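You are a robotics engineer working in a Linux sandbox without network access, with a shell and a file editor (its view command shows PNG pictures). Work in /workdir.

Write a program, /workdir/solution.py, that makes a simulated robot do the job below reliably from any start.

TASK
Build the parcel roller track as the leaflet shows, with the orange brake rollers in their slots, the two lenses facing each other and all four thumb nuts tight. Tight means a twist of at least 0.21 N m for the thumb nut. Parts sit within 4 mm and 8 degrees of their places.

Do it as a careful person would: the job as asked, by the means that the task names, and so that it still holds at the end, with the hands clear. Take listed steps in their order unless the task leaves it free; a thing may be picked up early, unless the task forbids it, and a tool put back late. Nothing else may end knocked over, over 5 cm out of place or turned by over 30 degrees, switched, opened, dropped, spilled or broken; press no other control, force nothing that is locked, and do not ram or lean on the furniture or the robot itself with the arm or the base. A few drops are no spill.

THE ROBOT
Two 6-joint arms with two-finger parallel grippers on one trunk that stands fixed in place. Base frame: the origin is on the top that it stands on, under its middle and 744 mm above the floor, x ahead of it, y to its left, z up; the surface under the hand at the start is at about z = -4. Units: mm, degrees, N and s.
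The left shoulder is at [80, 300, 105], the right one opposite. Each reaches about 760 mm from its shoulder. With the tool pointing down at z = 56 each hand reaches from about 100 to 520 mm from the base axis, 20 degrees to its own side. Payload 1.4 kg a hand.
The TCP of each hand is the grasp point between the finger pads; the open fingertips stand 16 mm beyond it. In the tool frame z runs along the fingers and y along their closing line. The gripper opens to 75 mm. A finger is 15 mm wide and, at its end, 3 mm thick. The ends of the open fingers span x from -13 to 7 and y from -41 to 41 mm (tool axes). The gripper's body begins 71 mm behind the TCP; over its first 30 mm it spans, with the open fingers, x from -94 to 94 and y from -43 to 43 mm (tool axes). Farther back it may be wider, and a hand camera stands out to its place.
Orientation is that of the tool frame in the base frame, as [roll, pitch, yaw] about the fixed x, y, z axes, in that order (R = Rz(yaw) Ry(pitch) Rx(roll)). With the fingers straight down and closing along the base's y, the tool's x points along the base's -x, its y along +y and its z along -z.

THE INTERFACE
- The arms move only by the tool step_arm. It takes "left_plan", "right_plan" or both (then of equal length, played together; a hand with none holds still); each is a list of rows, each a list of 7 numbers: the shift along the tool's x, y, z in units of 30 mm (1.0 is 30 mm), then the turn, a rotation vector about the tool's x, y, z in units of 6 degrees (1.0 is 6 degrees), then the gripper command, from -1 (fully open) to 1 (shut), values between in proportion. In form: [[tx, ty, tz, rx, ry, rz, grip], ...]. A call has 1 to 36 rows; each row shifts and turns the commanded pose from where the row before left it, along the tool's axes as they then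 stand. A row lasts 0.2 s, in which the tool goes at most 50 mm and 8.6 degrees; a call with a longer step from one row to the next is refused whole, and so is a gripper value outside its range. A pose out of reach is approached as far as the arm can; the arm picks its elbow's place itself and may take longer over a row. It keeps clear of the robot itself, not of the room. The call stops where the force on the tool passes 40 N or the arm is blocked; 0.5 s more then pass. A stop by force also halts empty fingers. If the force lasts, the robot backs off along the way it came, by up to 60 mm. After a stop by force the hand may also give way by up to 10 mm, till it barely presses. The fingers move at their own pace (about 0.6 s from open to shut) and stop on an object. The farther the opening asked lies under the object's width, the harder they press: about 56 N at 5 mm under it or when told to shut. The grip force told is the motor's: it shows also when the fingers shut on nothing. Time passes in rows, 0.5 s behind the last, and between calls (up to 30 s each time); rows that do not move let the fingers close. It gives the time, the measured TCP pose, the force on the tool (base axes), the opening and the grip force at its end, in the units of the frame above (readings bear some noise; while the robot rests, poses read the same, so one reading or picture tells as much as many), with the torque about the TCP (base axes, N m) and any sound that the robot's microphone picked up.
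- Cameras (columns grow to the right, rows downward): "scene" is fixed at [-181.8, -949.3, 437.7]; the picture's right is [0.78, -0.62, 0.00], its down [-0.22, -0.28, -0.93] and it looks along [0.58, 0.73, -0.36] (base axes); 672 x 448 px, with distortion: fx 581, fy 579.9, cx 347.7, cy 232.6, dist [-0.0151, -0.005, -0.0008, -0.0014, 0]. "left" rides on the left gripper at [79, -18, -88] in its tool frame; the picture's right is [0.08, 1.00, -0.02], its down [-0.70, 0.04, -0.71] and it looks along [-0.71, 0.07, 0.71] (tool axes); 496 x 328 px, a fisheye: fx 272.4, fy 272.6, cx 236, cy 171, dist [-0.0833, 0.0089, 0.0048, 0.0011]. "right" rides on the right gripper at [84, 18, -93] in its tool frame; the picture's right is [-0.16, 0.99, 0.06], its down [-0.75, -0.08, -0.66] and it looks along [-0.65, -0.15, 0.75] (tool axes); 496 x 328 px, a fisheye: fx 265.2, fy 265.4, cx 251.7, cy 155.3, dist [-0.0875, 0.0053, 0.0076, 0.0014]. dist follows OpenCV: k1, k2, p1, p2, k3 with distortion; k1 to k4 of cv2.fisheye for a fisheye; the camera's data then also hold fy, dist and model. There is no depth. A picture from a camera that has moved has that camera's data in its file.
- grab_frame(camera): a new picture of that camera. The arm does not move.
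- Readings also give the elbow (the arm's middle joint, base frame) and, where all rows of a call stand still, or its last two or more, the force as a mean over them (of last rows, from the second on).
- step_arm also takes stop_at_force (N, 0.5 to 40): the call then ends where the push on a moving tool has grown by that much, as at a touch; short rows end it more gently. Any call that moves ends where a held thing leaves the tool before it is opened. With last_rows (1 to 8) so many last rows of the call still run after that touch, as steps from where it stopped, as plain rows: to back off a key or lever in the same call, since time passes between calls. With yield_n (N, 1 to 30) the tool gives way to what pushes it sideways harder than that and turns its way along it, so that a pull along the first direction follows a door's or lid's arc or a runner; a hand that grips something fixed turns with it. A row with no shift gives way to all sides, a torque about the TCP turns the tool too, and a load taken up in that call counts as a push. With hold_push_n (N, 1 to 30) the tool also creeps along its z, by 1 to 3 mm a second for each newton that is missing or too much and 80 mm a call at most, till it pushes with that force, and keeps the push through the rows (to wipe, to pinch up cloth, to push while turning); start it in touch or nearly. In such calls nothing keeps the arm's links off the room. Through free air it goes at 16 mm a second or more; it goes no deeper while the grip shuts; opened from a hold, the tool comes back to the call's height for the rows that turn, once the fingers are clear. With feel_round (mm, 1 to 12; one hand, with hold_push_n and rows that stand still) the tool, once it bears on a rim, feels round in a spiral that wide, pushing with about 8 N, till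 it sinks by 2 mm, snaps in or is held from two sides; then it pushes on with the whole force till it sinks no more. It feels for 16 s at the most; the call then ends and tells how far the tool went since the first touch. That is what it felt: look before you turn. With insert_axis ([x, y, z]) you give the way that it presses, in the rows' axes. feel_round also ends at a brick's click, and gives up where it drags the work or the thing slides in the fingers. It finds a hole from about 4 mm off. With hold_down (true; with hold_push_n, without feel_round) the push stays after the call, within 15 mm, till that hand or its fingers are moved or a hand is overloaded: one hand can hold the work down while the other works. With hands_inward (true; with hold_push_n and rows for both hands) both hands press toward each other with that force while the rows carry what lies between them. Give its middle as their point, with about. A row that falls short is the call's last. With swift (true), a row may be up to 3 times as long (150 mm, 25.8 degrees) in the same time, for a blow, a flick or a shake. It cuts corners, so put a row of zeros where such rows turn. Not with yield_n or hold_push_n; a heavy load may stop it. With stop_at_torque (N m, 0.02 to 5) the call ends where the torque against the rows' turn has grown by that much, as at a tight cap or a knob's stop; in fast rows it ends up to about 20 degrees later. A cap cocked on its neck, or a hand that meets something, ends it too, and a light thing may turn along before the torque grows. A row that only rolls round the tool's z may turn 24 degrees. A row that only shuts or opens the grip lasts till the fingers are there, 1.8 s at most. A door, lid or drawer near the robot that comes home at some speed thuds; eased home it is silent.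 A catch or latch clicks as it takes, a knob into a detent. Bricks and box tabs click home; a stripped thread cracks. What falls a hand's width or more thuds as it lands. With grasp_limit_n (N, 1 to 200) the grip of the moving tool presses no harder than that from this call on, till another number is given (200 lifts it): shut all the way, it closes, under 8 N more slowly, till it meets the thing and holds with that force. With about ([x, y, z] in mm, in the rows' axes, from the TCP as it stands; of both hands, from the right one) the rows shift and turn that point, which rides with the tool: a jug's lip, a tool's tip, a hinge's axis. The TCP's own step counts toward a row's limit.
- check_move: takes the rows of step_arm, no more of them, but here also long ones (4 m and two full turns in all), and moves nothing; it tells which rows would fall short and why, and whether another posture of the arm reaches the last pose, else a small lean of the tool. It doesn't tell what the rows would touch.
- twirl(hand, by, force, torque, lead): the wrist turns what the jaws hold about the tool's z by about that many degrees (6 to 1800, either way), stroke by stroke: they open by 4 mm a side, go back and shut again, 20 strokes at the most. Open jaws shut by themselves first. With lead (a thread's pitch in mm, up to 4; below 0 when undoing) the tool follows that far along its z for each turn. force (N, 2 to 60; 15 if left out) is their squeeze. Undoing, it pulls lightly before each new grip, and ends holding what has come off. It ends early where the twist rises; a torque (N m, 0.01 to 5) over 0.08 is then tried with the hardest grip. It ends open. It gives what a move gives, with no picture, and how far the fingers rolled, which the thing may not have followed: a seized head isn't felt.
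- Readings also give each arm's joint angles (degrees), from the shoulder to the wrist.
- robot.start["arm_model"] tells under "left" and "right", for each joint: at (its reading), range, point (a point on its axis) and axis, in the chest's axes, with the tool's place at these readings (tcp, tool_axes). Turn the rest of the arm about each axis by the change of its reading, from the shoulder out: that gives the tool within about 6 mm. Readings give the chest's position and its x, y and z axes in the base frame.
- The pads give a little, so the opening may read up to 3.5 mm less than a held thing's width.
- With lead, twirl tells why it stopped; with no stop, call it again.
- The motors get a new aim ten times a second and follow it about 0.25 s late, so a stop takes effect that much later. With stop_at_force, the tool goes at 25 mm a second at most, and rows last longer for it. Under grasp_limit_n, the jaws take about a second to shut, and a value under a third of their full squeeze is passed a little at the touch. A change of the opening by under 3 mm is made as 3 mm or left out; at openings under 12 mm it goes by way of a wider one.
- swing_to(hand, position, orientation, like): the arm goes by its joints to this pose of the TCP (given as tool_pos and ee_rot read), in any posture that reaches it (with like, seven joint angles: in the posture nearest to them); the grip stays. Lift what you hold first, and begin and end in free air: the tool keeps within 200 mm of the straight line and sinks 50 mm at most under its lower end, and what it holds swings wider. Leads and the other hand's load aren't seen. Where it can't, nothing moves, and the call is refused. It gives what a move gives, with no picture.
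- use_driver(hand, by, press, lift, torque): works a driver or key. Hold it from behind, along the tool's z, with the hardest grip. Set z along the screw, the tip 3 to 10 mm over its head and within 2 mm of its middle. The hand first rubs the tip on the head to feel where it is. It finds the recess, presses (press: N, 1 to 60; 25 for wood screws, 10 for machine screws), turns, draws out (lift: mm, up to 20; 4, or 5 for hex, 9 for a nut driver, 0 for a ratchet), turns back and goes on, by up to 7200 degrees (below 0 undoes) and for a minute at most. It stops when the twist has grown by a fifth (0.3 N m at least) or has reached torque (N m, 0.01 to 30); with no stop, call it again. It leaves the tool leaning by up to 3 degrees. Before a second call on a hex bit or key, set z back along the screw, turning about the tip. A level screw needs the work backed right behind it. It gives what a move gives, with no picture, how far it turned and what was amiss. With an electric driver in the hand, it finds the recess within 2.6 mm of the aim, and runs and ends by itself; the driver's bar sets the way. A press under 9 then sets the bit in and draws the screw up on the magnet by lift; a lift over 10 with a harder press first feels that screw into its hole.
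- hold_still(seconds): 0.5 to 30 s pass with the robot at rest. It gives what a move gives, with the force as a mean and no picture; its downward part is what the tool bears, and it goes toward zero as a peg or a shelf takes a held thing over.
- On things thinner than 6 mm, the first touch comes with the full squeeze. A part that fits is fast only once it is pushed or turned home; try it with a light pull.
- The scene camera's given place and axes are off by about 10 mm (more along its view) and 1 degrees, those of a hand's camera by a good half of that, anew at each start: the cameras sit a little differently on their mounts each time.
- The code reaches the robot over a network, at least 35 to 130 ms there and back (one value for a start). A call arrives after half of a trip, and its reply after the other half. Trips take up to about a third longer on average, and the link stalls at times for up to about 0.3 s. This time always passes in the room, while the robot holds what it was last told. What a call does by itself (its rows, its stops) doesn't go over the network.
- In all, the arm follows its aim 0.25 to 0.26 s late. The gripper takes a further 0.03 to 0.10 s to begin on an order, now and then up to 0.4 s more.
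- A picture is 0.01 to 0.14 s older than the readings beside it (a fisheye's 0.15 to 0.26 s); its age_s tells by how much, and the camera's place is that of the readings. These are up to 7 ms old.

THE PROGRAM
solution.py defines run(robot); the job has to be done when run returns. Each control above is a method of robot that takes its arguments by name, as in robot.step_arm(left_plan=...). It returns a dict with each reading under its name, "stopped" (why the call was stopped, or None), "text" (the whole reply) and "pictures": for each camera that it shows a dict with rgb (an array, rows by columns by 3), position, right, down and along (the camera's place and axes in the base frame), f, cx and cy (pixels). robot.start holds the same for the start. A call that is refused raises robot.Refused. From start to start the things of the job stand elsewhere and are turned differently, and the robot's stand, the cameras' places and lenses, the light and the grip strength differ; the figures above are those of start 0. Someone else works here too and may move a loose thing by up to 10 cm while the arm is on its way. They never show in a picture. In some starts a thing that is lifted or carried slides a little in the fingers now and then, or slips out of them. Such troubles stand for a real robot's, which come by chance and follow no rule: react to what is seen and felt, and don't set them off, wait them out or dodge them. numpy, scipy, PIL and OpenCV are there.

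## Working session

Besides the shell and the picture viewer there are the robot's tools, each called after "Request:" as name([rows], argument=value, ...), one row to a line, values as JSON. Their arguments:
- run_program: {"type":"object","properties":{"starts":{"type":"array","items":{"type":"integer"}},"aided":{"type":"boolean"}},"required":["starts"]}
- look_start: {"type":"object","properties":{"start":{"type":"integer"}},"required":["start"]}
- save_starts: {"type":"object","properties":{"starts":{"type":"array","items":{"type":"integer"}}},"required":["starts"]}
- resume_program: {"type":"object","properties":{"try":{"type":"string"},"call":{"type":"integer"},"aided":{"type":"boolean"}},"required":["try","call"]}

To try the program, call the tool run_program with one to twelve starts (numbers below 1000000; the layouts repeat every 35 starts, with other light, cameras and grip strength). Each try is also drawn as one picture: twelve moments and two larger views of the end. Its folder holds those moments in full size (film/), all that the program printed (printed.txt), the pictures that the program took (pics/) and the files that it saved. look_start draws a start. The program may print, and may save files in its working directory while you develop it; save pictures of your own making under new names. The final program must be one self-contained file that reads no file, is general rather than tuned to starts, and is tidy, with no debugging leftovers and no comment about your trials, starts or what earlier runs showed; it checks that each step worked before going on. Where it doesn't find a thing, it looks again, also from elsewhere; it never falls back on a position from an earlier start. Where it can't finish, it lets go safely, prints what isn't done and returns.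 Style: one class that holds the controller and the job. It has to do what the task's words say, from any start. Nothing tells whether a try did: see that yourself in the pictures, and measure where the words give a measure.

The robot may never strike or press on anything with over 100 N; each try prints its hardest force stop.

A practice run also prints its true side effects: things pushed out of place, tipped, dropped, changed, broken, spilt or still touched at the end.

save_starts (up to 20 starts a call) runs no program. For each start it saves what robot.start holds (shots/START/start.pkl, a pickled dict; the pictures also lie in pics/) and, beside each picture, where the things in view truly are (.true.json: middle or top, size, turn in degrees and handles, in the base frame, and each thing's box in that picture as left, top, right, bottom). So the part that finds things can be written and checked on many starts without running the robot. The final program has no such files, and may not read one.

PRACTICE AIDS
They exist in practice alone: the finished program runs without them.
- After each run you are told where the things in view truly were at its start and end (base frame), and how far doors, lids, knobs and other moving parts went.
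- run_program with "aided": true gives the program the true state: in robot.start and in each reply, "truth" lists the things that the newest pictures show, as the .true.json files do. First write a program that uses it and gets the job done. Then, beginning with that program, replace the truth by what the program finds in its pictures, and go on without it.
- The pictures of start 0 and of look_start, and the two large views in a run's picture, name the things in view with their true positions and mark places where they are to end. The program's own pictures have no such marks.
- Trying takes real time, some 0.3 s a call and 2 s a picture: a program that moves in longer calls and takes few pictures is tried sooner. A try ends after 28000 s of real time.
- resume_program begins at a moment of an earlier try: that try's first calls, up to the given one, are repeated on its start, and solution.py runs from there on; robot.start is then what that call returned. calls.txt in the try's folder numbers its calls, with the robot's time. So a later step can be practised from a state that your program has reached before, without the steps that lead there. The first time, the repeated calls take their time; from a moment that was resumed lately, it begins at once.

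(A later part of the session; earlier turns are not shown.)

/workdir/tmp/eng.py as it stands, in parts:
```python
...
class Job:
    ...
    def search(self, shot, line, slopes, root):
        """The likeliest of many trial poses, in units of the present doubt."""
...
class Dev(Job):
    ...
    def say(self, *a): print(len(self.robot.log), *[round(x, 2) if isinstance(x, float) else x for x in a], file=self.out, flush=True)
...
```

```bash
cd /workdir; cat src/00_head.py; cat src/05_init.py src/90_run.py; cat build.py
```

```text
"""Builds the parcel roller track with two soft arms and their hand cameras.

The program keeps one Kalman filter over the arms' calibration, the kit's size and every part's pose. Each picture
updates it by fitting the outlines of the parts' models to the edges seen. All moves are aimed in that estimate.
Lengths are in mm and angles in degrees.
"""
from contextlib import contextmanager, suppress
from functools import cache
from itertools import islice, product
from operator import attrgetter

import cv2
import numpy as np
from scipy.optimize import linear_sum_assignment
from scipy.spatial import ConvexHull
from scipy.spatial.transform import Rotation


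class Record:
    """Named values."""

    def __init__(self, **values):
        vars(self).update(values)


HANDS = ("left", "right")
OTHER = {"left": "right", "right": "left"}
SIDE = {"left": 1, "right": -1}

# The arm: each joint's offset from the one before and its axis, then the TCP's offset from the last joint.
LINKS = np.array([[0, 0, 0], [20, 0, 105], [0, 0, 264], [-60, 0, 245], [0, 0, 74], [0, 0, 0]], float)
AXES = np.eye(3)[[2, 1, 1, 1, 0, 2]]
TCP = np.array([44, 0, 166.3])
LIMITS = np.array([[-144, -80, 26, -85, -75, -115], [144, 112, 168, 85.5, 75, 115]])
WEIGHTS = [(1, 13.7, (0, 0, 130)), (2, 9.8, (-50, 0, 120)), (3, 4.9, (0, 0, 55)), (5, 9.8, (10, 0, 55))]
SAG = np.array([0, 0.045, 0.02, 0.42, 0.6, 0.85])  # degrees that a link droops under each N m
PLAY = np.array([0.22, 0.06, 0.04, 0.05, 0.10, 0.10])  # how far a link trails its motor
GIVE = np.degrees(1 / np.array([80, 80, 80, 10, 10, 10]))  # degrees that a motor yields to each N m
FRICTION = np.array([0.44, 0.36, 0.36, 0.76, 0.66, 0.82])  # how far an unloaded motor trails its command
DRAG = np.array([0, 0.12, 0.125, 0.4, 0.6, 0.6])  # how much farther under each N m
JERK = np.array([0.08, 0.18, 0.22, 0.16, 0.10, 0.14])  # by how much a joint that moves misses its aim
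SLACK = np.array([0.10, 0.08, 0.08, 0.15, 0.15, 0.20])  # what the calibration leaves unexplained
REST = {hand: np.array([15.0 * SIDE[hand], -33, 76, 78, 0, 0]) for hand in HANDS}
# The left arm's postures for looking over the bench, with the camera on one side of the fingers and then on the other.
SWEEP = np.array([[swing, 0, 85, 77, 36 * way, -96 * way]
                  for way, swings in ((1, (-45, -20, 10, 35, 60)), (-1, (80, 50, 20, -10, -40, -65, -90))) for swing in swings])
# Where on the base plate the left hand looks to calibrate itself, from how far, how steeply and toward which bearing.
CLOSE_VIEWS = ((0, 330, 55, -45), (-150, 200, 60, -60), (-260, 200, 80, 30), (-200, 170, 35, -20), (-100, 200, 85, 0))
FULL_OPENING = 75.0
PADS = np.array([0, 0, 10.0])  # the middle of what the fingertips touch, in the tool's frame
TILTS = np.r_[-55.5:-42:1.5, -42:42:6, 42:56:1.5]  # of the fingers against a part's upright
# A finger's cross sections: z, its thickness at the front, the x and thickness of its ridge, the x of its back edge.
FINGER = ((16, 2.5, 0, 2.7, -4.5), (0, 7, -5, 7.3, -16), (-20, 13.5, -15, 18, -40), (-40, 21, -27, 35, -71),
          (-56, 26, -35, 44, -90), (-80, 26, -35, 44, -90))
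# Boxes round the arm, by the frame that they ride on: -1 is the foot, 0 to 5 the joints, 6 the tool.
HULL = {-1: [((-45, 55), (-42, 42), (0, 140)), ((-38, 38), (-102, 102), (0, 8))],
        1: [((-36, 36), (-42, 42), (-35, 300))],
        2: [((-92, -28), (-36, 36), (-10, 280))],
        3: [((-85, 30), (-32, 32), (0, 108))],
        6: [((-75, -13), (-31, 31), (-170, -100)), ((-94, 6), (-48, 48), (-100, -66))]}
# The zones round its foot that the robot keeps a hand out of, each as the corners of a core and the distance from it.
GUARD = (((0, -72, 0), (0, 72, 35), 47), ((0, 0, 0), (0, 0, 103), 67))

# The kit at size 1, in the base plate's frame: x along the arrow, z up from the bench. Its loose parts lie within
# the spread of the plate's middle.
KIT = Record(plate=12.0, stud_x=156.0, stud_y=69.0, stud_r=4.0, stud_top=81.0, thread=66.0, post_x=-185.0, post_y=69.0,
             post_w=5.0, post_top=62.0, pocket_x=186.0, pocket_top=32.0, pocket_in_x=5.8, pocket_in_y=51.8,
             pocket_out_x=8.8, pocket_out_y=54.6, tail=-80.2, neck=39.6, tip=80.8, shaft=7.3, barb=21.7,
             pitch=36.0, slot=4.15, slot_floor=21.0, chamfer=2.4, axis=38.0, hole=4.4, barrel=57.3, axle=3.2, lens_z=36.5,
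             lens_r=8.3, spread=590.0)
# How each part is held and put in: its width and the height of the grip on it, how far the fingertips reach beyond that,
# the grip's turns about z and shifts along x, the turns about z and about x that leave the part the same, how far it sinks
# onto its seat, and its weight in N.
FITS = {kind: Record(width=width, height=height, depth=depth, sides=sides, shifts=shifts, yaws=yaws, spins=spins, entry=entry,
                     weight=weight)
        for kinds, width, height, depth, sides, shifts, yaws, spins, entry, weight in (
            (["rail"], 18, 17, 12, [0], (0, -36, 36, -72, 72), (0, 180), [0], 69, 2.7),
            (["bar"], 18, 13, 6, [0], range(-90, 91, 30), (0, 180), [0], 35, 1.3),
            (["fallen rail"], 34, 11, 7, (0, 180), (72, -108), [0], [0], 0, 2.7),
            (["fallen bar"], 20, 11, 7, (0, 180), (80, -110), [0], [0], 0, 1.3),
            (["roller", "brake"], 28, 0, 6, [0], (0, -15, 15), (0, 180), (0, -10, 10, -20, 20), 22, 0.6),
            (["nut"], 27.5, 11, 7, [0], [0], range(0, 360, 15), [0], 14, 0.1),
            (["sensor", "reflector"], 24, 36, 9, range(0, 360, 45), [0], [0], [0], 22, 0.3),
            (["stop"], 8, 60, 11, [0], (0, -20, 20), (0, 180), [0], 20, 0.7)) for kind in kinds}
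# How each part shows from above: how many there are, the pictures' layer and the contrast that counts as faint in it, the
# heights at which it shows, how high its origin lies, half its length, and the turn after which it looks the same.
SIGNS = {kind: Record(count=count, layer=layer, faint=faint, levels=levels, lift=lift, reach=reach, period=period)
         for kind, count, layer, faint, levels, lift, reach, period in (
             ("base", 1, "yellow", 0.15, [12.05], 0, 82, 360),
             ("rail", 2, "bright", 0.08, [33], 0, 170, 180),
             ("bar", 2, "green", 0.12, [14], 0, 170, 180),
             ("fallen rail", 0, "bright", 0.08, [17], 0, 170, 180),
             ("fallen bar", 0, "green", 0.12, [14], 0, 170, 180),
             ("roller", 6, "blue", 0.15, [25], 20.3, 60, 180),
             ("brake", 2, "orange", 0.25, [25], 20.3, 60, 180),
             ("sensor", 1, "yellow", 0.2, [8, 44], 0, 17, 90),
             ("reflector", 1, "red", 0.2, [8, 46], 0, 17, 90),
             ("stop", 1, "dark", 0.08, [32, 52, 72], 5.7, 50, 180),
             ("nut", 4, "dark", 0.1, [13], 0, 14, 1))}
# A nut: how high over its seat the thread takes, its pitch, how far the fingers open round it, their squeeze in N while it
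# runs down, and the twists in N m that the wrist reads, friction included, when it is snug and when it is tight.
NUT = Record(start=7.0, pitch=1.25, spare=16.0, squeeze=24, snug=0.25, tight=0.5)
RACKS = {"roller": (44, 24, 9), "brake": (44, 24, 9), "stop": (33, 24, 27)}  # half length, half width and height
FALLEN = {"rail": "fallen rail", "bar": "fallen bar"}  # a beam on its side counts as a kind of its own
BEAMS, BLOCKS, UPRIGHTS = (*FALLEN, *FALLEN.values()), ("sensor", "reflector"), ("sensor", "reflector", "stop")
MEETING = np.array([[190, -130, 140], [420, 130, 300]])  # the space in which one hand passes a part to the other
# The leaflet at width 1: its height, its lean, and the middle and the scale of its view from above.
LEAFLET = Record(height=0.722, lean=30.0, plan=(0, -0.315, 0.116), scale=0.000728)
CREASE = 0.75  # the cosine under which two faces meet in an edge that shows
CELL = 2.5  # of the maps of the bench
MIDDLE, BENCH = ((60, 540), (-400, 440)), ((-150, 850), (-900, 850))
HUES = {"red": (0, 15), "orange": (23, 17), "yellow": (50, 20), "green": (125, 55), "blue": (218, 30)}  # middle and spread
SHADES = {"hole": 0.1, "dark": 0.65, "plate": 0.7, "bench": 1.0, "rail": 1.5, "steel": 1.6, "shank": 0.8, "white": 2.0,
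          "red": 0.7, "orange": 0.9, "yellow": 1.3, "green": 0.6, "blue": 0.8, "wood": 0.6, "arm": 0.4}
CLEAREST_FIRST = ["base", "roller", "bar", "brake", "sensor", "reflector", "rail", *FALLEN.values(), "stop", "nut"]
TONES = list(HUES) + [tone for tone in SHADES if tone not in HUES]


def rot(vector):
    return cv2.Rodrigues(np.radians(np.asarray(vector, float)))[0]


def rotvec(matrix):
    return Rotation.from_matrix(matrix).as_rotvec(degrees=True)


def pose(place=(0, 0, 0), turn=None):
    result = np.eye(4)
    result[:3, 3] = place
    if turn is not None:
        result[:3, :3] = turn
    return result


def nudge(delta):
    return pose(delta[:3], rot(delta[3:6]))


def inverse(frame):
    return pose(-frame[:3, :3].T @ frame[:3, 3], frame[:3, :3].T)


def apply(frame, points):
    shift = frame[:3, 3] if frame.ndim == 2 else frame[:, None, :3, 3]
    return np.asarray(points, float) @ frame[..., :3, :3].swapaxes(-1, -2) + shift


def unit(vectors):
    return vectors / (np.linalg.norm(vectors, axis=-1, keepdims=True) + 1e-12)


def wrap(angle, period=360.0):
    return (angle + period / 2) % period - period / 2


def yaw_of(frame):
    return np.degrees(np.arctan2(frame[1, 0], frame[0, 0]))


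def adjoint(frame):
    """Takes a small shift and turn along a frame's own axes to the same motion in the axes that it is given in."""
    turn, (x, y, z) = frame[:3, :3], np.radians(frame[:3, 3])
    result = np.zeros((6, 6))
    result[:3, :3] = result[3:, 3:] = turn
    result[:3, 3:] = np.array([[0, -z, y], [z, 0, -x], [-y, x, 0]]) @ turn
    return result


def box(xs, ys, zs):
    return np.array(list(product(xs, ys, zs)), float)


def can(radius, ends, at=(0, 0, 0), axis=2, sides=20):
    angles = np.arange(sides) * 2 * np.pi / sides
    radius *= 1 + (np.pi / sides) ** 2 / 4
    points = [(radius * np.cos(angle), radius * np.sin(angle), end) for end in ends for angle in angles]
    return np.roll(points, axis + 1, axis=1) + at


def mesh(solids):
    """Faces and edges of a shape made of convex solids, each given as (tone, corner points)."""
    planes, owners, edges, first = [], [], [], 0
    for number, (_, points) in enumerate(solids):
        hull = ConvexHull(points)
        _, keep, face = np.unique(hull.equations.round(4) + 0.0, axis=0, return_index=True, return_inverse=True)
        face = face.ravel() + len(planes)
        for own, (corners, neighbours) in enumerate(zip(hull.simplices + first, hull.neighbors)):
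            edges += [(corners[k - 2], corners[k - 1], face[own], face[other])
                      for k, other in enumerate(neighbours) if face[own] < face[other]]
        planes += list(hull.equations[keep])
        owners += [number] * len(keep)
        first += len(points)
    planes, owners, edges = np.array(planes), np.array(owners), np.array(edges)
    corners = np.vstack([points for _, points in solids])
    return Record(corners=corners, planes=planes, owners=owners, edges=edges,
                  starts=np.searchsorted(owners, np.arange(len(solids))),
                  tones=np.array([TONES.index(tone) for tone, _ in solids])[owners],
                  sharp=(planes[edges[:, 2], :3] * planes[edges[:, 3], :3]).sum(1) < CREASE,
                  low=corners.min(0), high=corners.max(0))


def lattice(low, high, step):
    return box(*(np.linspace(a, b, int((b - a) / step) + 2) for a, b in zip(low, high)))


def distance_to(shape, points):
    """How far points lie outside a shape at the least; negative inside."""
    flat, least = points.reshape(-1, 3).T, np.inf
    for planes in np.split(shape.planes, shape.starts[1:]):
        least = np.minimum(least, (planes[:, :3] @ flat + planes[:, 3:]).max(0))
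    return least.reshape(points.shape[:-1])


def finger_sections(opening):
    """The corners of both fingers' cross sections from tip to root, in the tool's frame."""
    return np.array([[[(x, side * (opening / 2 + y), z) for x, y in ((7.5, 0), (7.5, front), (ridge, thick), (back, 2), (back, 0))]
                      for z, front, ridge, thick, back in FINGER] for side in (-1, 1)])


@cache
def finger_mesh(opening):
    return mesh([("arm", part.reshape(-1, 3)) for finger in finger_sections(opening) for part in (finger[:3], finger[2:])])


def toppled(kind, size=1.0):
    """The pose of a beam's own frame in the frame that it has when fallen."""
    return pose(size * np.array([0, FITS[FALLEN[kind]].width, FITS[kind].width]) / 2, rot([90, 0, 0]))


def kit_solids(k=KIT):
    """The parts' shapes at size 1. Their origins lie in the middle of the underside, a roller's on its axis."""
    skin = 0.1
    base = [("plate", box((-200, 200), (-90, 90), (0, k.plate))),
            ("yellow", box((k.tail, k.neck), (-k.shaft, k.shaft), (k.plate, k.plate + skin))),
            ("yellow", np.vstack([box([k.neck], (-k.barb, k.barb), (k.plate, k.plate + skin)),
                                  box([k.tip], [0], (k.plate, k.plate + skin))])),
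            ("plate", box((k.pocket_x - k.pocket_out_x, k.pocket_x + k.pocket_out_x),
                          (-k.pocket_out_y, k.pocket_out_y), (k.plate, k.pocket_top))),
            ("hole", box((k.pocket_x - k.pocket_in_x, k.pocket_x + k.pocket_in_x),
                         (-k.pocket_in_y, k.pocket_in_y), (k.pocket_top, k.pocket_top + skin)))]
    for x, y in product((-k.stud_x, k.stud_x), (-k.stud_y, k.stud_y)):
        base += [("shank", can(k.stud_r, (k.plate, k.thread), (x, y, 0), sides=12)),
                 ("steel", np.vstack([can(k.stud_r, (k.thread, k.stud_top - 1.5), (x, y, 0), sides=12),
                                      can(k.stud_r - 1, [k.stud_top], (x, y, 0), sides=12)]))]
    for tone, y in (("red", k.post_y), ("yellow", -k.post_y)):
        wide, narrow = (-k.post_w, k.post_w), (1.2 - k.post_w, k.post_w - 1.2)
        base.append((tone, np.vstack([box(wide, wide, (k.plate, k.post_top - 3)),
                                      box(narrow, narrow, [k.post_top])]) + (k.post_x, y, 0)))
    slots = (np.arange(8) - 3.5) * k.pitch
    rail = [("rail", box((-170, 170), (-9, 9), (0, k.slot_floor)))]
    for span in np.column_stack([[-170, *slots + k.slot], [*slots - k.slot, 170]]):
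        crown = span + k.chamfer * np.array([1, -1]) * (np.abs(span) < 170)
        rail.append(("rail", np.vstack([box(span, (-9, 9), (k.slot_floor, 34 - k.chamfer)), box(crown, (-9, 9), [34])])))

    def holes(top):
        return [("hole", can(k.hole, (top, top + skin), (x, 0, 0), sides=12)) for x in (-k.stud_x, k.stud_x)]

    def roller(tone):
        return [(tone, can(14, (-k.barrel, k.barrel), axis=0, sides=28)), ("steel", can(k.axle, (-76, 76), axis=0, sides=12))]

    def block(tone, lens):
        return [(tone, box((-12, 12), (-12, 12), (0, 50))), (lens, can(k.lens_r, (12, 12.5), (0, 0, k.lens_z), axis=0))]

    beams = {"rail": rail + holes(34), "bar": [("green", box((-170, 170), (-9, 9), (0, 20)))] + holes(20)}
    return {"base": base, **beams,
            **{FALLEN[kind]: [(tone, apply(toppled(kind), points)) for tone, points in solids] for kind, solids in beams.items()},
            "roller": roller("blue"), "brake": roller("orange"),
            "nut": [("dark", can(13.65, (4, 16), sides=24)), ("hole", can(4.15, (16, 16 + skin), sides=12)),
                    ("shank", can(7.5, (0, 4), sides=12))],
            "stop": [("dark", box((-50, 50), (-4, 4), (0, 75)))],
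            "sensor": block("yellow", "hole"), "reflector": block("red", "white")}


class Trouble(Exception):
    """A step did not work."""


class Job:
    def __init__(self, robot):
        self.robot, self.random = robot, np.random.default_rng(0)
        self.meshes = {kind: mesh(solids) for kind, solids in kit_solids().items()}
        self.mean, self.cov = np.zeros(0), np.zeros((0, 0))
        self.unknowns([0.05, 5], [1, -5])
        self.base, self.parts, self.furniture, self.arm = None, [], [], {}
        self.steps, self.snags, self.extent, self.last_seen, self.reply = [], [], None, {}, robot.start
        for hand in HANDS:
            tool = self.tool_reading(robot.start, hand)
            arm = self.arm[hand] = Record(foot=np.array([60.0, 300 * SIDE[hand], 0]), aim=tool, grip=-1.0, held=None,
                                          width=FULL_OPENING, play=np.zeros(6), trim=np.zeros((2, 6)))
            arm.joints = self.joints_for(hand, tool)
            arm.offsets, arm.slack = self.unknowns([0.7, 0.7, 0.7, 2.5, 2, 2.5]), self.unknowns(SLACK)
            arm.bias = self.unknowns(np.zeros(6))
            arm.stand = self.unknowns([12, 4, 3, 0.25, 0.3, 0], [0, 0, 0, 0, -1.1, 0])
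            mount = inverse(tool) @ self.camera_pose(robot.start["pictures"][hand])
            arm.camera = self.new_thing("camera", hand, mount, [5, 4, 7, 0.5, 0.6, 0.4])
            arm.fingers = Record(kind="arm", parent=hand)
            arm.hull = {link: Record(kind="arm", parent=hand, mesh=mesh([("arm", box(*span)) for span in spans]))
                        for link, spans in HULL.items()}
            arm.hull[7] = Record(kind="arm", parent=hand, mesh=mesh([("arm", self.camera_points(mount))]))
            self.read(hand, tool)
            frame, slopes = self.tool_frame(hand)
            self.observe(adjoint(pose(-frame[:3, 3]))[:2] @ slopes, (tool - frame)[:2, 3], [3, 3])


def run(robot):
    job = Job(robot)
    try:
        job.build()
    finally:
        job.finish()
import sys,glob,zlib,base64
s=''.join(open(f).read() for f in sorted(glob.glob('src/*.py')))
if sys.argv[1]=='final': s=''.join(l for l in s.splitlines(True) if not l.rstrip().endswith('# DEV'))
else: s+=''.join('\nimport io,zlib,base64\nCP=io.BytesIO(zlib.decompress(base64.b64decode(%r)))\n'%base64.b64encode(zlib.compress(open(n,'rb').read())) for n in sys.argv[1:] if n.endswith('.pkl'))+''.join(open(f'dev/{n}.py').read() for n in ['common']+sys.argv[1:] if not n.endswith('.pkl'))
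compile(s,'solution.py','exec');open('solution.py','w').write(s)
```

```bash
cd /workdir; cat src/30_motion.py; cat exp/ov.py exp/sh.py exp/t43.py
```

```text
    # ---- Moving

    @staticmethod
    def tool_reading(reply, hand):
        return pose(reply[hand + "_tool_pos"], Rotation.from_euler("xyz", reply[hand + "_ee_rot"], degrees=True).as_matrix())

    def read(self, hand, tool):
        arm, joints = self.arm[hand], self.joints_for(hand, tool)
        moved = joints - arm.joints
        moved *= np.abs(moved) > 0.06
        arm.joints, arm.sag = joints, SAG * self.torques(hand, joints, WEIGHTS)
        arm.play = np.clip(arm.play + moved / PLAY, -1, 1)
        keep = np.exp(-np.abs(moved).max() / 25 - np.minimum(np.abs(moved) / 2, 0.15))
        self.loosen(arm.slack, SLACK * np.sqrt(1 - keep ** 2), keep)
        arm.fingers.mesh = finger_mesh(round(arm.width))

    def order(self, control, **arguments):
        reply = self.reply = getattr(self.robot, control)(**arguments)
        for hand, arm in self.arm.items():
            arm.width = reply[hand + "_width"]
            self.read(hand, self.tool_reading(reply, hand))
        return reply

    def anchor(self, hand, aim):
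        """Sets the commanded pose outright, since it creeps over many rows and is lost at a stop."""
        self.arm[hand].aim = aim
        with suppress(self.robot.Refused):
            self.order("swing_to", hand=hand, position=aim[:3, 3].tolist(),
                       orientation=Rotation.from_matrix(aim[:3, :3]).as_euler("xyz", degrees=True).tolist())

    def send(self, hand, commands, **options):
        """Commands joint angles one after the other. Tells whether the robot went through them all."""
        arm, rows = self.arm[hand], []
        for goal in self.links(hand, commands)[-1]:
            step = inverse(arm.aim) @ goal
            for left in range(int(max(np.linalg.norm(step[:3, 3]) / 49, np.linalg.norm(rotvec(step[:3, :3])) / 8.4)) + 1, 0, -1):
                step = inverse(arm.aim) @ goal
                step = np.append(step[:3, 3], rotvec(step[:3, :3])) / left
                arm.aim = arm.aim @ nudge(step)
                rows.append([*(step / np.repeat([30, 6], 3)).tolist(), arm.grip])
        for first in range(0, len(rows), 36):
            reply = self.order("step_arm", **{hand + "_plan": rows[first:first + 36]}, **options)
            if reply["stopped"] or "out of reach" in reply["text"]:
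                self.anchor(hand, self.tool_reading(reply, hand))
                return False
        return True

    def follow(self, hand, postures, rest=2, free=True, push=0.0, **options):
        """Goes through true joint angles. While a joint moves, its command runs ahead by what its friction takes.

        In free air it learns that friction. With a push (N) it bears down so hard on the way.
        """
        arm, last, commands = self.arm[hand], self.posture(hand), []
        before, shift = arm.joints, arm.joints - PLAY * arm.play + arm.sag - last
        load = [(6, FITS[arm.held.kind].weight * self.size ** 3, arm.held.local[:3, 3])] if arm.held else []
        way, travel = np.zeros(6), np.zeros(6)
        for joints in postures:
            moving = np.abs(joints - last) > 0.03
            way, travel = np.where(moving, np.sign(joints - last), way), travel + moving * np.abs(joints - last)
            last = np.where(moving, joints, last)
            own, borne = self.torques(hand, last, WEIGHTS), self.torques(hand, last, load)
            neutral = np.where(way, last + shift - SAG * own + PLAY * way, before) - GIVE * borne - 0.03 * own
            lead = way * (FRICTION + DRAG * np.abs(own + borne)) + (way < 0) * arm.trim[0] + (way > 0) * arm.trim[1]
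            commands.append(neutral + lead + GIVE * self.torques(hand, last, [(6, push, (0, 0, 10))]))
        went = self.send(hand, np.array(commands + commands[-1:] * rest + [neutral]), **options)
        arm.play = np.where(travel > 1.5, way, arm.play)
        if went and free:
            trust = np.where(np.abs(arm.joints - before) < 0.06, 0.8, 0.3) * [way < 0, way > 0]
            arm.trim = np.clip(arm.trim + trust * (last - self.posture(hand)), -0.9, 0.9)
        self.note("follow", hand=hand, way=way, travel=travel, lead=commands[-1] - arm.joints, q=arm.joints, err=postures[-1] - self.posture(hand), held=arm.held and arm.held.kind, free=free)  # DEV
        if arm.held and arm.width < FITS[arm.held.kind].width * self.size * 0.75 - 3.5:
            self.lose(arm.held)
        return went

    def miss(self, hand, goal, point):
        """How far a point of the tool has to shift, and the tool to turn, to reach a pose."""
        tool = self.tool(hand)
        return np.append(apply(goal, point) - apply(tool, point), rotvec(goal[:3, :3] @ tool[:3, :3].T))

    def steer(self, hand, goal, point, weights, free=True):
        """A small step toward a pose by as few joints as pays, since each joint that moves adds its jerk, more so in touch."""
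        tool, slopes = self.tool_frame(hand)
        slopes = weights[:, None] * (adjoint(pose(-apply(tool, point))) @ slopes[:, self.arm[hand].slack])
        miss, jerks, options = weights * self.miss(hand, goal, point), slopes * JERK * (1 if free else 1.8), []
        for used in np.array(list(product((0, 1), repeat=6)))[1:]:
            step = np.linalg.lstsq(slopes * used, miss, rcond=1e-3)[0]
            options.append((np.square(miss - slopes @ step).sum() + np.square(jerks * used).sum(), step))
        step = min(options, key=lambda option: option[0])[1]
        shares = np.linspace(0, 1, min(int(2.5 * np.abs(step[:5]).max()), 10) + 3)[1:] ** 0.75
        return self.follow(hand, self.posture(hand) + np.outer(shares, step), free=free)

    def line(self, start, goal, step):
        shift, turn = goal[:3, 3] - start[:3, 3], rotvec(goal[:3, :3] @ start[:3, :3].T)
        count = int(max(np.linalg.norm(shift), 3 * np.linalg.norm(turn)) / step) + 2
        return np.array([pose(start[:3, 3] + share * shift, rot(share * turn) @ start[:3, :3])
                         for share in np.linspace(0, 1, count + 1)[1:]])

    def glide(self, hand, goal, step=8.0, **manner):
        """Moves the tool along a straight line, as far as the arm reaches."""
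        postures = self.posture_for(hand, self.eased(hand, self.line(self.tool(hand), goal, step)))
        postures = postures[np.cumsum(np.isnan(postures[:, 0])) == 0]
        return len(postures) > 0 and self.follow(hand, postures, **manner)

    # ---- Keeping clear

    @staticmethod
    def camera_points(mount):
        """Points round a hand's camera and along its stalk, in the tool's frame."""
        housing = apply(mount, box((-13, 13), (-13, 13), (-27, 0)))
        return np.vstack([housing, np.linspace(housing.mean(0), (-13, 0, -122), 5)])

    def hand_points(self, hand, opening=None):
        """Points all over the hand in the tool's frame: as it is, with what it holds, or empty and opened as given."""
        arm = self.arm[hand]
        sections = finger_sections(arm.width if opening is None else opening)
        points = [lattice(*zip(*spans), 45) for spans in HULL[6]]
        points.append(self.camera_points(arm.camera.local @ nudge(self.mean[arm.camera.delta])))
        sections = np.concatenate([sections, np.linspace(sections[:, :, 2], sections[:, :, 3], 5, axis=2)[:, :, 1:-1]], 2)
        points.append(np.linspace(sections[:, :-1], sections[:, 1:], 2, endpoint=False).reshape(-1, 3))
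        if arm.held is not None and opening is None:
            shape = arm.held.mesh
            points.append(apply(inverse(self.tool(hand)) @ self.where(arm.held), self.size * lattice(shape.low, shape.high, 36)))
        return np.vstack(points)

    def clearance(self, hand, postures, points=None, skip=(), resting=None, floor=True, limit=40.0):
        """How far the arm and its load stay from everything, for many postures. A resting arm is given a wide berth."""
        arm, points = self.arm[hand], self.hand_points(hand) if points is None else points
        frames = self.stand(hand) @ np.array(self.links(hand, postures))
        own = distance_to(arm.hull[1].mesh, apply(np.linalg.inv(frames[1]) @ frames[6], points)).min(1)
        points = np.hstack([apply(frames[6], points)]
                           + [apply(frames[link], lattice(*zip(*HULL[link][0]), 75)) for link in (2, 3)])
        gaps = np.minimum(points[..., 2] - (self.bench if floor else -np.inf), limit)
        for thing, frame in self.scenery(resting):
            if thing.parent == hand and thing is not arm.hull[-1] or thing in skip:
                continue
            shape, scale, berth = thing.mesh, self.scale_of(thing), 18 if resting and thing.parent == resting else 0
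            bounds = apply(frame, box(*zip(shape.low * scale - berth, shape.high * scale + berth)))
            near = ((points > bounds.min(0) - limit) & (points < bounds.max(0) + limit)).all(2)
            if near.any():
                gaps[near] = np.minimum(gaps[near], scale * distance_to(shape, apply(inverse(frame), points[near]) / scale) - berth)
                if thing.kind in UPRIGHTS:  # slim enough to slip between the hand's points
                    top = scale * lattice((*shape.low[:2], shape.high[2] - 10), shape.high, 12)
                    own = np.minimum(own, distance_to(arm.hull[6].mesh, apply(np.linalg.inv(frames[6]) @ frame, top)).min(1))
        return np.minimum(gaps.min(1), own)

    def route(self, hand, goal, berth=28):
        """A clear way to a posture: the direct one if it will do, else one that arches over or round."""
        start = self.posture(hand)
        share = np.linspace(0, 1, int(np.abs(goal - start).max() / 7) + 12)[:, None]
        ends = self.clearance(hand, np.array([start, goal]))
        limit = min(self.leeway(hand, start), self.leeway(hand, goal), 0) - 0.01
        for spread in (0, 0.25, 0.5, 0.8, 1.1, 1.5, 1.5, 2, 2, 2.5):
            detours = spread * self.random.normal([0, -12, -12, 0, 0, 0], [8, 10, 12, 12, 8, 10], (10 if spread else 1, 1, 6))
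            paths = start + (goal - start) * share ** 2 * (3 - 2 * share) + detours * np.sin(np.pi * share)
            paths = paths[self.leeway(hand, paths).min(1) >= limit]
            if not len(paths):
                continue
            flat = paths.reshape(-1, 6)
            places = self.links(hand, flat)[-1][:, :3, 3].reshape(len(paths), -1, 3)
            needs = [end - 1 + 0.2 * np.linalg.norm(places - places[:, [k]], axis=2) for k, end in zip((0, -1), ends)]
            clear = (self.clearance(hand, flat).reshape(len(paths), -1) >= np.minimum(np.minimum(*needs), berth)).all(1)
            if clear.any():
                return min(paths[clear], key=lambda path: np.abs(np.diff(path, axis=0)).sum())
        return None

    def travel(self, hand, goal, path=None):
        """Takes the arm to a posture through free air, gathering and losing speed gently."""
        for berth in (28, 25, 22, 19, 16, 13):
            path = self.route(hand, goal, berth) if path is None else path
        if path is None:
            raise Trouble(f"no clear way for the {hand} arm")
        tools = self.links(hand, path)[-1]
        shifts = np.linalg.norm(np.diff(tools[:, :3, 3], axis=0), axis=1)
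        turns = np.linalg.norm(rotvec(tools[1:, :3, :3] @ tools[:-1, :3, :3].transpose(0, 2, 1)), axis=1)
        rows = np.append(0, np.cumsum(np.maximum(shifts / 45, turns / 8) + 1e-6))
        marks = rows[-1] * (1 - np.cos(np.linspace(0, np.pi, int(1.6 * rows[-1]) + 4)[1:])) / 2
        if not self.follow(hand, np.column_stack([np.interp(marks, rows, joint) for joint in path.T]), rest=1):
            raise Trouble(f"the {hand} arm was stopped on its way")
        self.anchor(hand, self.arm[hand].aim)

    def viewpoint(self, hand, target, distance, elevation, bearings):
        """A clear posture for seeing a point about as far off and as steeply as asked, and toward one of some bearings, if any."""
        count, mount = 4000, inverse(self.tool(hand)) @ self.where(self.arm[hand].camera)
        draws = self.random.normal(size=(count, 5)) * 1.3
        azimuths, rolls = self.random.uniform(-180, 180, (2, count))
        sights = Rotation.from_euler("zyz", np.column_stack([rolls, 90 + elevation + 14 * draws[:, 0], azimuths]), degrees=True)
        aside = Rotation.from_euler("xy", draws[:, 1:3] * (3, 8) - (15, 0), degrees=True)
        cameras = np.tile(np.eye(4), (count, 1, 1))
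        cameras[:, :3, :3] = (sights * aside).as_matrix()
        cameras[:, :3, 3] = target - sights.apply((0, 0, 1)) * distance * np.exp(0.2 * draws[:, [3]])
        postures = self.posture_for(hand, cameras @ inverse(mount))
        costs = np.square(draws[:, :4]).sum(1) + np.abs(postures - self.posture(hand)).max(1) / 40
        if len(bearings):
            costs += (np.abs(wrap(azimuths[:, None] - bearings)).min(1) / 25) ** 2
        best = np.argsort(costs)[:min(250, np.isfinite(costs).sum())]
        others = [(thing, frame) for thing, frame in self.scenery() if thing.parent != hand]
        for number in best[self.clearance(hand, postures[best]) >= 35] if len(best) else []:
            back = inverse(cameras[number])
            sight = apply(back, target)
            if self.cast([(thing, back @ frame) for thing, frame in others], unit(sight)[None]).depth[0] > np.linalg.norm(sight) - 45:
                return postures[number]
        return None
# overlay viewer: ov.py run cols zoom call call ... (calls: nearest picture at or before; a-b ranges); env RAW=1 no overlay
exec(open('exp/off.py').read())
import os
class Run:
    def __init__(s,run):
        s.dir='runs/'+run;s.r=pickle.load(open(s.dir+'/rec.pkl','rb'));s.snaps=[n for n in s.r['notes'] if n['what']=='snap']
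        cps=sorted(glob.glob(s.dir+'/cp_*.pkl'));st=int(run.split('start')[1].split('_')[0])
        s.j=j=Dev.__new__(Dev);j.notes=[];j.out=sys.stdout;j.robot=Record(log=[]);j.restore(cps[0]);j.reply={}
        for a in j.arm.values(): a.bias=getattr(a,"bias",slice(-6,None))
        s.pics=sorted((p for p in glob.glob(s.dir+'/pics/*.png') if not os.path.basename(p).startswith('000')),key=lambda p:int(os.path.basename(p).split('_')[0]))
        j.meshes={k:mesh(v) for k,v in kit_solids().items()};j.report=lambda *a:None
    def at(s,call,after=True):
        k=max(i for i,n in enumerate(s.snaps) if n['call']<=call);n=s.snaps[k];j=s.j
        j.parts=[]
        for kind,par_,local,delta in n['parts']:
            j.parts.append(Record(kind=kind,parent=j.parts[0] if par_=='base' else par_,local=local,delta=delta,mesh=j.meshes[kind],share=None,sides=np.zeros(4)))
        j.base=j.parts[0] if j.parts else None;m=n.get('after',n['mean']) if after else n['mean']
        m=np.append(m,np.zeros(6));j.mean=m.copy();j.cov=n['cov'].astype(float) if 'cov' in n else np.eye(len(m))*1e-4
        for (h,a),x,w in zip(j.arm.items(),n['stance'],n['widths']): a.joints,a.sag,a.play=x;a.width=w;a.fingers.mesh=finger_mesh(round(w))
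        path=s.pics[k-len(s.snaps)];assert n['hand'] in path
        s.note=n;return j.develop(n['hand'],load_pic(path))
if __name__=='__main__' and 'ov.py' in sys.argv[0]:
    R=Run(sys.argv[1]);cols,z=int(sys.argv[2]),float(sys.argv[3]);ims=[]
    calls=[]
    for a in sys.argv[4:]:
        calls+=[n['call'] for n in R.snaps if int(a.split('-')[0])<=n['call']<=int(a.split('-')[1])] if '-' in a else [int(a)]
    for c in calls:
        sh=R.at(c)
        if os.environ.get('RAW'): R.j.parts=[];R.j.furniture=[]
        R.j.furniture=[];im=draw(R.j,sh,z)[::-1,::-1].copy();cv2.putText(im,f"{R.note['call']} {sh.hand}",(4,16),0,.55,(0,255,255),1);ims.append(im)
    sheet(ims,cols)
# compact show lines: sh.py run a-b
import sys,re,numpy as np
a,b=map(int,sys.argv[2].split('-'));o=''
for l in open(f'runs/{sys.argv[1]}/say.txt'):
    w=l.split()
    if len(w)>1 and w[0].isdigit() and a<=int(w[0])<=b:
        if ' sd ' in l:
            B=[np.array(x.split(),float) for x in re.findall(r'\[([^\]]*)\]',l)[:4]];v=B[0].reshape(2,3)
            if w[1]=='near': o+=f"\n{w[0]} d={B[2][[0,1,2,3,4]]} sh={B[1]}"
            else: o+=f" {w[1][:4]}({' '.join(f'{x:.1f}' for x in (v.ravel() if len(sys.argv)>3 else v.mean(0)))})"
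        elif w[1] in('==','after','TROUBLE'): o+='\n'+l[:120].strip()
print(re.sub(' +',' ',o))
import sys,re,glob,pickle,numpy as np
for d in sorted(sum((glob.glob(f'runs/{a}*') for a in sys.argv[1:]),[])):
    log=pickle.load(open(d+'/rec.pkl','rb'))['log'];o=d[-3:];pk=None;F=[];h=0
    for l in open(d+'/say.txt'):
        w=l.split()
        if len(w)<3: continue
        if w[1]=='wrench': pk=max(pk or 0,abs(float(w[4].strip('],'))));r=log[int(w[0])-1][2];F.append(r[hand+'_grasp_force'])
        elif pk is not None: o+=f' {pk:.2f}'.replace('0.','.');pk=None
        if w[2]=='strokes': hand=w[3];o+=f' h{h:.1f} |'
        if w[1]=='nut': h=float(w[3])
        if w[1]=='stroke' and w[2]=='True': o+=' S' if float(w[-1])>20 else ' X'
    print(o.split('|',1)[-1],f'h{h:.1f}',d[-3:],'F',np.median(F) if F else '')
    for x in log:
        if isinstance(x[2],dict) and re.search('sound|heard|crack|thud|click',x[2]['text']): print('   ',[t for t in x[2]['text'].splitlines() if re.search('sound|heard|crack|thud|click',t)])
```

```bash
cd /workdir; ls runs | tail -9; python3 exp/sh.py 045_start503 150-560 x | cut -c1-420 | tail -50; ls runs/045_start503 | head -50
```

```text
043_start191
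045_start202
045_start209
045_start226
045_start261
045_start372
045_start409
045_start468
045_start503
 down(-0.4 1.2 0.6 -0.7 1.2 -0.9)
155 after 0 0.78 [-0.74 -0.03 -0.21 1.14 -0.06 0.02] base [ 5.16 -2.11 0. 0. 0. 2.77]
155 == rail left 4.3 [ 0.31 0. -0.95] [-1.24 0. 20.84] [439.55 -55.09] to [ 0. 69.] True t 304.4 hove(-6.1 2.4 96.8 -0.6 2.5 93.1)
172 d=[ 1.6 -0.2 1. -0.2 -0.2] sh=[0.52 0.78] watc(-1.4 -2.3 78.9 -3.5 -2.3 79.7) set(0.3 -0.0 76.0 0.6 -0.0 73.5) in(-0.2 -0.1 73.3 -0.1 -0.1 68.9) sunk(-0.7 0.6 61.1 -0.7 0.6 62.9) sunk(1.0 -0.4 52.6 -0.5 -0.5 51.3) down(-0.3 0.7 1.1 0.5 0.7 0.3)
199 after 0 0.75 [-0.3 1.9 -0.07 1.97 -0.09 0.19] base [ 4.89 -2.54 0. 0. 0. 2.72]
199 == roller right 2.71 [ 0. 0. -1.] [-0. 0. 10.] [ 327.81 -255.66] to [126. 0.] True t 377.4 hove(-1.8 -4.0 50.0 -1.8 -3.5 50.1)
215 d=[ 0.2 0.1 -0.4 -0.7 -0.2] sh=[0.73 0.72] set(0.2 0.1 26.7 0.2 0.6 23.0) in(0.0 -0.1 23.2 -0.0 0.3 18.7) sunk(-1.1 1.2 14.3 -1.1 1.8 14.1) down(1.3 0.6 0.6 1.3 -0.0 0.0)
234 after 0 0.93 [ 2.05 0.11 -0.69 0.01 0.07 -0.47] base [ 4.3 -1.72 0. 0. 0. 2.83]
234 == roller right 3.17 [ 0. 0. -1.] [-0. 0. 10.] [ 325.95 -139.76] to [54. 0.] True t 444.1 hove(-0.3 -0.7 50.5 -0.3 0.2 50.9)
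248 d=[ 0.6 0.1 -0.6 -0.3 -0.5] sh=[0.75 0.67] set(0.1 -0.2 27.6 0.1 0.4 26.6) in(-0.4 -0.2 20.4 -0.4 -0.7 18.0) sunk(-0.0 0.8 15.0 -0.0 0.6 14.7) down(0.9 0.0 -0.5 0.9 -0.4 0.2)
260 after 0 0.9 [ 1.56 -0.01 -0.45 0.07 0.52 -0.23] base [ 4.28 -1.7 0. 0. 0. 2.81]
260 == roller left 3.2 [-0.1 0. -0.99] [1.05 0. 9.95] [175.19 510.96] to [-90. 0.] True t 489.7 hove(2.6 0.9 51.9 2.6 1.4 49.6)
277 d=[ 1.3 -0.2 -0.5 0. 1.3] sh=[0.79 0.7 ] set(-0.1 0.1 29.6 -0.1 0.1 25.5) in(1.9 -0.5 23.9 1.7 -0.6 16.3) sunk(0.4 0.0 15.6 0.4 0.9 14.5) down(-1.3 1.0 2.6 -1.3 -0.4 -1.1)
294 after 0 0.85 [-2.19 0.98 -0.69 -0.03 0.54 -0.56] base [ 5.39 -1.29 0. 0. 0. 2.78]
294 == roller right 4.11 [ 0.21 0. -0.98] [-2.08 0. 9.78] [ 327.15 -198.15] to [-18. 0.] True t 552.9 hove(2.2 -3.5 50.5 2.2 -4.0 52.1)
311 d=[ 1.6 -0.1 0.1 -0.2 0.6] sh=[0.78 0.57] set(-0.1 -0.8 22.9 -0.1 -1.3 25.4) in(0.6 -0.1 17.6 0.6 -0.8 19.8) sunk(0.7 -2.8 13.3 0.7 -2.3 12.0) down(-1.0 0.2 0.3 -1.0 0.5 0.8)
328 after 0 0.9 [-1.45 0.49 -0.31 -0.03 -0.29 -0. ] base [ 5.04 -1.44 0. 0. 0. 2.85]
328 == roller left 8.31 [-0.1 0. -0.99] [1.05 0. 9.95] [229.8 614.1] to [-126. 0.] True t 612.6 hove(1.4 -0.7 50.4 1.4 -1.1 50.9)
346 d=[ 0.1 -0.4 1.1 0.2 1.3] sh=[0.85 0.63] set(0.2 0.1 28.3 0.2 -0.1 24.7) in(0.7 0.1 24.3 0.6 -0.1 17.4) sunk(-0.4 -1.3 16.0 -0.4 -1.1 13.8) down(-2.9 0.2 3.1 -2.9 0.3 -0.3)
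358 after 0 0.89 [-2.23 0.68 -0.58 0. 0.79 -0.01] base [ 5.3 -1.37 0. 0. 0. 2.81]
358 == roller left 9.74 [ 0.1 0. -0.99] [-1.05 0. 9.95] [326.06 -81.96] to [-54. 0.] True t 673.9 hove(-0.3 -0.7 54.1 -0.3 -0.4 51.8)
374 d=[-1.9 -0.4 -0.3 -0.5 -0.2] sh=[0.69 0.64] set(0.0 -0.2 28.9 -0.0 -0.0 25.4) in(-0.1 -0.3 24.8 -0.3 -0.2 17.5) sunk(-1.7 0.8 16.6 -1.8 1.0 14.8) down(-3.4 0.8 1.6 -3.4 0.4 0.6)
385 after 0 0.92 [-3.04 0.95 0.07 0.04 -0.36 -0. ] base [ 5.91 -1.21 0. 0. 0. 2.79]
385 == brake left 7.19 [ 0. 0. -1.] [-0. 0. 10.] [148.01 459.83] to [18. 0.] True t 720.5 hove(0.3 -0.2 50.0 0.3 -0.0 50.1)
399 d=[-0.5 -0.2 -0.3 0.2 -0.5] sh=[0.8 0.63] set(0.4 -0.3 27.0 0.4 -0.8 23.7) in(-0.2 0.1 25.0 -0.3 -0.4 20.1) sunk(0.0 1.4 14.9 -0.0 2.9 14.6) down(-3.6 1.1 2.1 -3.6 -0.3 1.1)
416 after 0 0.85 [-1.9 1.01 0.2 -0.07 1.27 -0.13] base [ 6.56 -1.51 0. 0. 0. 2.68]
416 == brake left 7.49 [ 0. 0. -1.] [-0. 0. 10.] [202.58 563.16] to [90. 0.] True t 773.0 hove(0.7 -0.1 49.0 0.7 -0.2 49.1)
431 d=[ 0.7 -0.1 -0.7 0.2 -0.8] sh=[0.77 0.55] set(-0.3 -0.8 27.2 -0.3 -0.9 25.1) in(-0.2 0.4 23.6 -0.2 0.3 20.5) sunk(0.2 0.7 15.4 0.1 1.4 14.7) down(-2.0 1.2 0.6 -2.0 -0.0 1.2)
449 after 0 0.87 [-1.17 0.99 0.64 -0.12 0.78 -0.25] base [ 5.89 -1.45 0. 0. 0. 2.77]
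449 == bar left 2.84 [ 0. 0. -1.] [-0. 0. 23.05] [474.64 452.77] to [ 0. 69.] True t 831.1 hove(-2.3 -1.3 65.5 -0.9 -1.3 65.6)
465 d=[ 0.2 -0.3 -0.1 -0. -0.8] sh=[0.99 0.71] watc(0.4 0.5 50.1 4.9 0.7 44.2) set(-0.6 0.5 39.3 0.2 0.5 40.1) in(-0.9 0.7 35.7 -0.1 0.7 32.2) sunk(-0.3 -0.1 29.4 -0.8 -0.1 28.5) sunk(-0.3 0.9 18.8 0.5 0.9 18.4) down(-1.0 -0.9 3.7 -0.2 -0.8 3.8) down(-1.0 -0.3 4.5 -0.1 -0.3 3.5) down(-0.9 -0.3 4.2 -0.0 -0.3 3.6)
491 after 0 0.95 [-0.03 0.22 -0.01 -0.07 0.01 -0. ] base [ 6.1 -1.54 0. 0. 0. 2.74]
491 == bar right 4.5 [ 0.41 0. -0.91] [-4.07 0. 22.19] [491.49 -50.5 ] to [ 0. -69.] True t 900.2 hove(-3.2 -2.2 65.9 -4.6 -2.2 64.0)
511 d=[ 0. 0.1 -0. -0. -0.1] sh=[0.95 0.49] watc(3.2 1.9 43.5 3.1 1.9 48.9) set(0.3 0.7 40.6 0.3 0.6 36.1) in(0.2 0.6 37.5 0.3 0.5 30.4) sunk(-0.4 0.5 29.8 0.8 0.5 30.7) sunk(0.0 0.1 20.9 -0.3 0.1 19.6) down(-1.8 0.0 1.9 -0.1 -0.0 5.4) down(-1.7 -1.4 1.7 -0.5 -1.4 2.5)
541 after 0 0.96 [-0. -0.91 -0.2 0.29 0. -0. ] base [ 4.82 -1.87 0. 0. 0. 2.64]
541 == nut left 2.55 [ 0.1 0. -0.99] [-0.94 0. 19.99] [265.33 695.69] to [-156. 69.] True t 982.3 hove(-0.2 -1.1 42.6 -0.1 -1.1 42.6)
559 d=[-0. -0.1 0.1 -0. -0.1] sh=[0.78 0.65]
calls.txt
cp_0118_rail.pkl
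cp_0155_rail.pkl
cp_0199_roller.pkl
cp_0234_roller.pkl
cp_0260_roller.pkl
cp_0294_roller.pkl
cp_0328_roller.pkl
cp_0358_roller.pkl
cp_0385_brake.pkl
cp_0416_brake.pkl
cp_0449_bar.pkl
cp_0491_bar.pkl
cp_0541_nut.pkl
cp_0581_nut.pkl
cp_0714_nut.pkl
cp_0741_nut.pkl
cp_0832_nut.pkl
cp_0864_nut.pkl
cp_0957_nut.pkl
cp_1008_nut.pkl
cp_1391_reflector.pkl
cp_1425_reflector.pkl
cp_1446_reflector.pkl
cp_1479_reflector.pkl
cp_1520_end.pkl
film
film.png
pics
printed.txt
rec.pkl
say.txt
solution.py
```

```bash
cd /workdir; cat > exp/b50.py <<'E'
import sys,re,glob,numpy as np
rows=[]
for d in sorted(sum((glob.glob(f'runs/{a}*') for a in sys.argv[1:]),[])):
    ax=[];kind=None;o=''
    try: L=open(d+'/say.txt').readlines()
    except: continue
    for l in L:
        w=l.split()
        if len(w)<3: continue
        if w[1]=='==':
            kind=w[2];downs=[]
            m=re.search(r'to \[([^\]]*)\] (\w+)',l)
            if m: to=np.array(m.group(1).split(),float)
        if w[1]=='after' and kind in('roller','brake'):
            ax.append(float(re.findall(r'\[([^\]]*)\]',l)[0].split()[0]))
        if w[1]=='down' and kind=='bar':
            downs.append(np.array(re.findall(r'\[([^\]]*)\]',l)[0].split(),float).reshape(2,3)[:,2])
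        if w[1]=='after' and kind=='bar' and ax:
            rows.append((max(np.array(ax)*np.sign(to[1])),d[5:],downs))
rows.sort(key=lambda r:-r[0])
print(len(rows))
for r in rows:
    if len(r[2])>1 or r[2][0].max()>3: print(f'{r[0]:.1f}',r[1],' '.join(f'({a:.1f} {b:.1f})' for a,b in r[2]))
print(np.percentile([r[0] for r in rows],[10,25,50,75,90]))
E
python3 exp/b50.py 031 035 037 042 045
```

```text
97
3.5 031_start133 (3.3 2.2) (3.5 2.5)
3.1 037_start146 (4.3 5.5) (4.5 5.5) (3.3 5.5)
3.0 045_start503 (1.9 5.4) (1.7 2.5)
2.9 031_start137 (5.4 4.0) (5.2 4.2) (4.7 3.9)
2.9 031_start134 (0.8 3.1)
2.5 042_start191 (3.7 1.0)
2.4 037_start151 (1.4 4.8) (1.9 2.3)
2.3 045_start261 (2.4 3.6) (2.2 3.4)
2.0 045_start503 (3.7 3.8) (4.5 3.5) (4.2 3.6)
1.9 031_start136 (5.1 6.5) (4.9 4.8) (4.8 3.8)
1.7 037_start148 (4.0 0.8)
1.7 031_start138 (4.4 2.0) (6.1 0.7) (6.1 1.5)
1.7 037_start149 (3.7 1.5) (3.3 1.4)
1.6 035_start156 (5.7 2.1) (5.8 2.4) (5.5 3.1)
1.4 031_start135 (2.3 2.9) (2.0 2.8)
1.3 037_start153 (2.6 4.5) (1.8 1.6)
1.2 042_start185 (3.3 1.8) (3.4 1.8)
0.9 031_start138 (3.6 6.3) (1.5 0.7)
0.3 037_start161 (3.1 2.0) (2.9 1.9)
-0.1 037_start147 (3.4 0.1)
-0.5 035_start163 (2.5 3.4) (1.0 1.7)
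[0.118 0.71  1.44  2.02  2.89 ]
```

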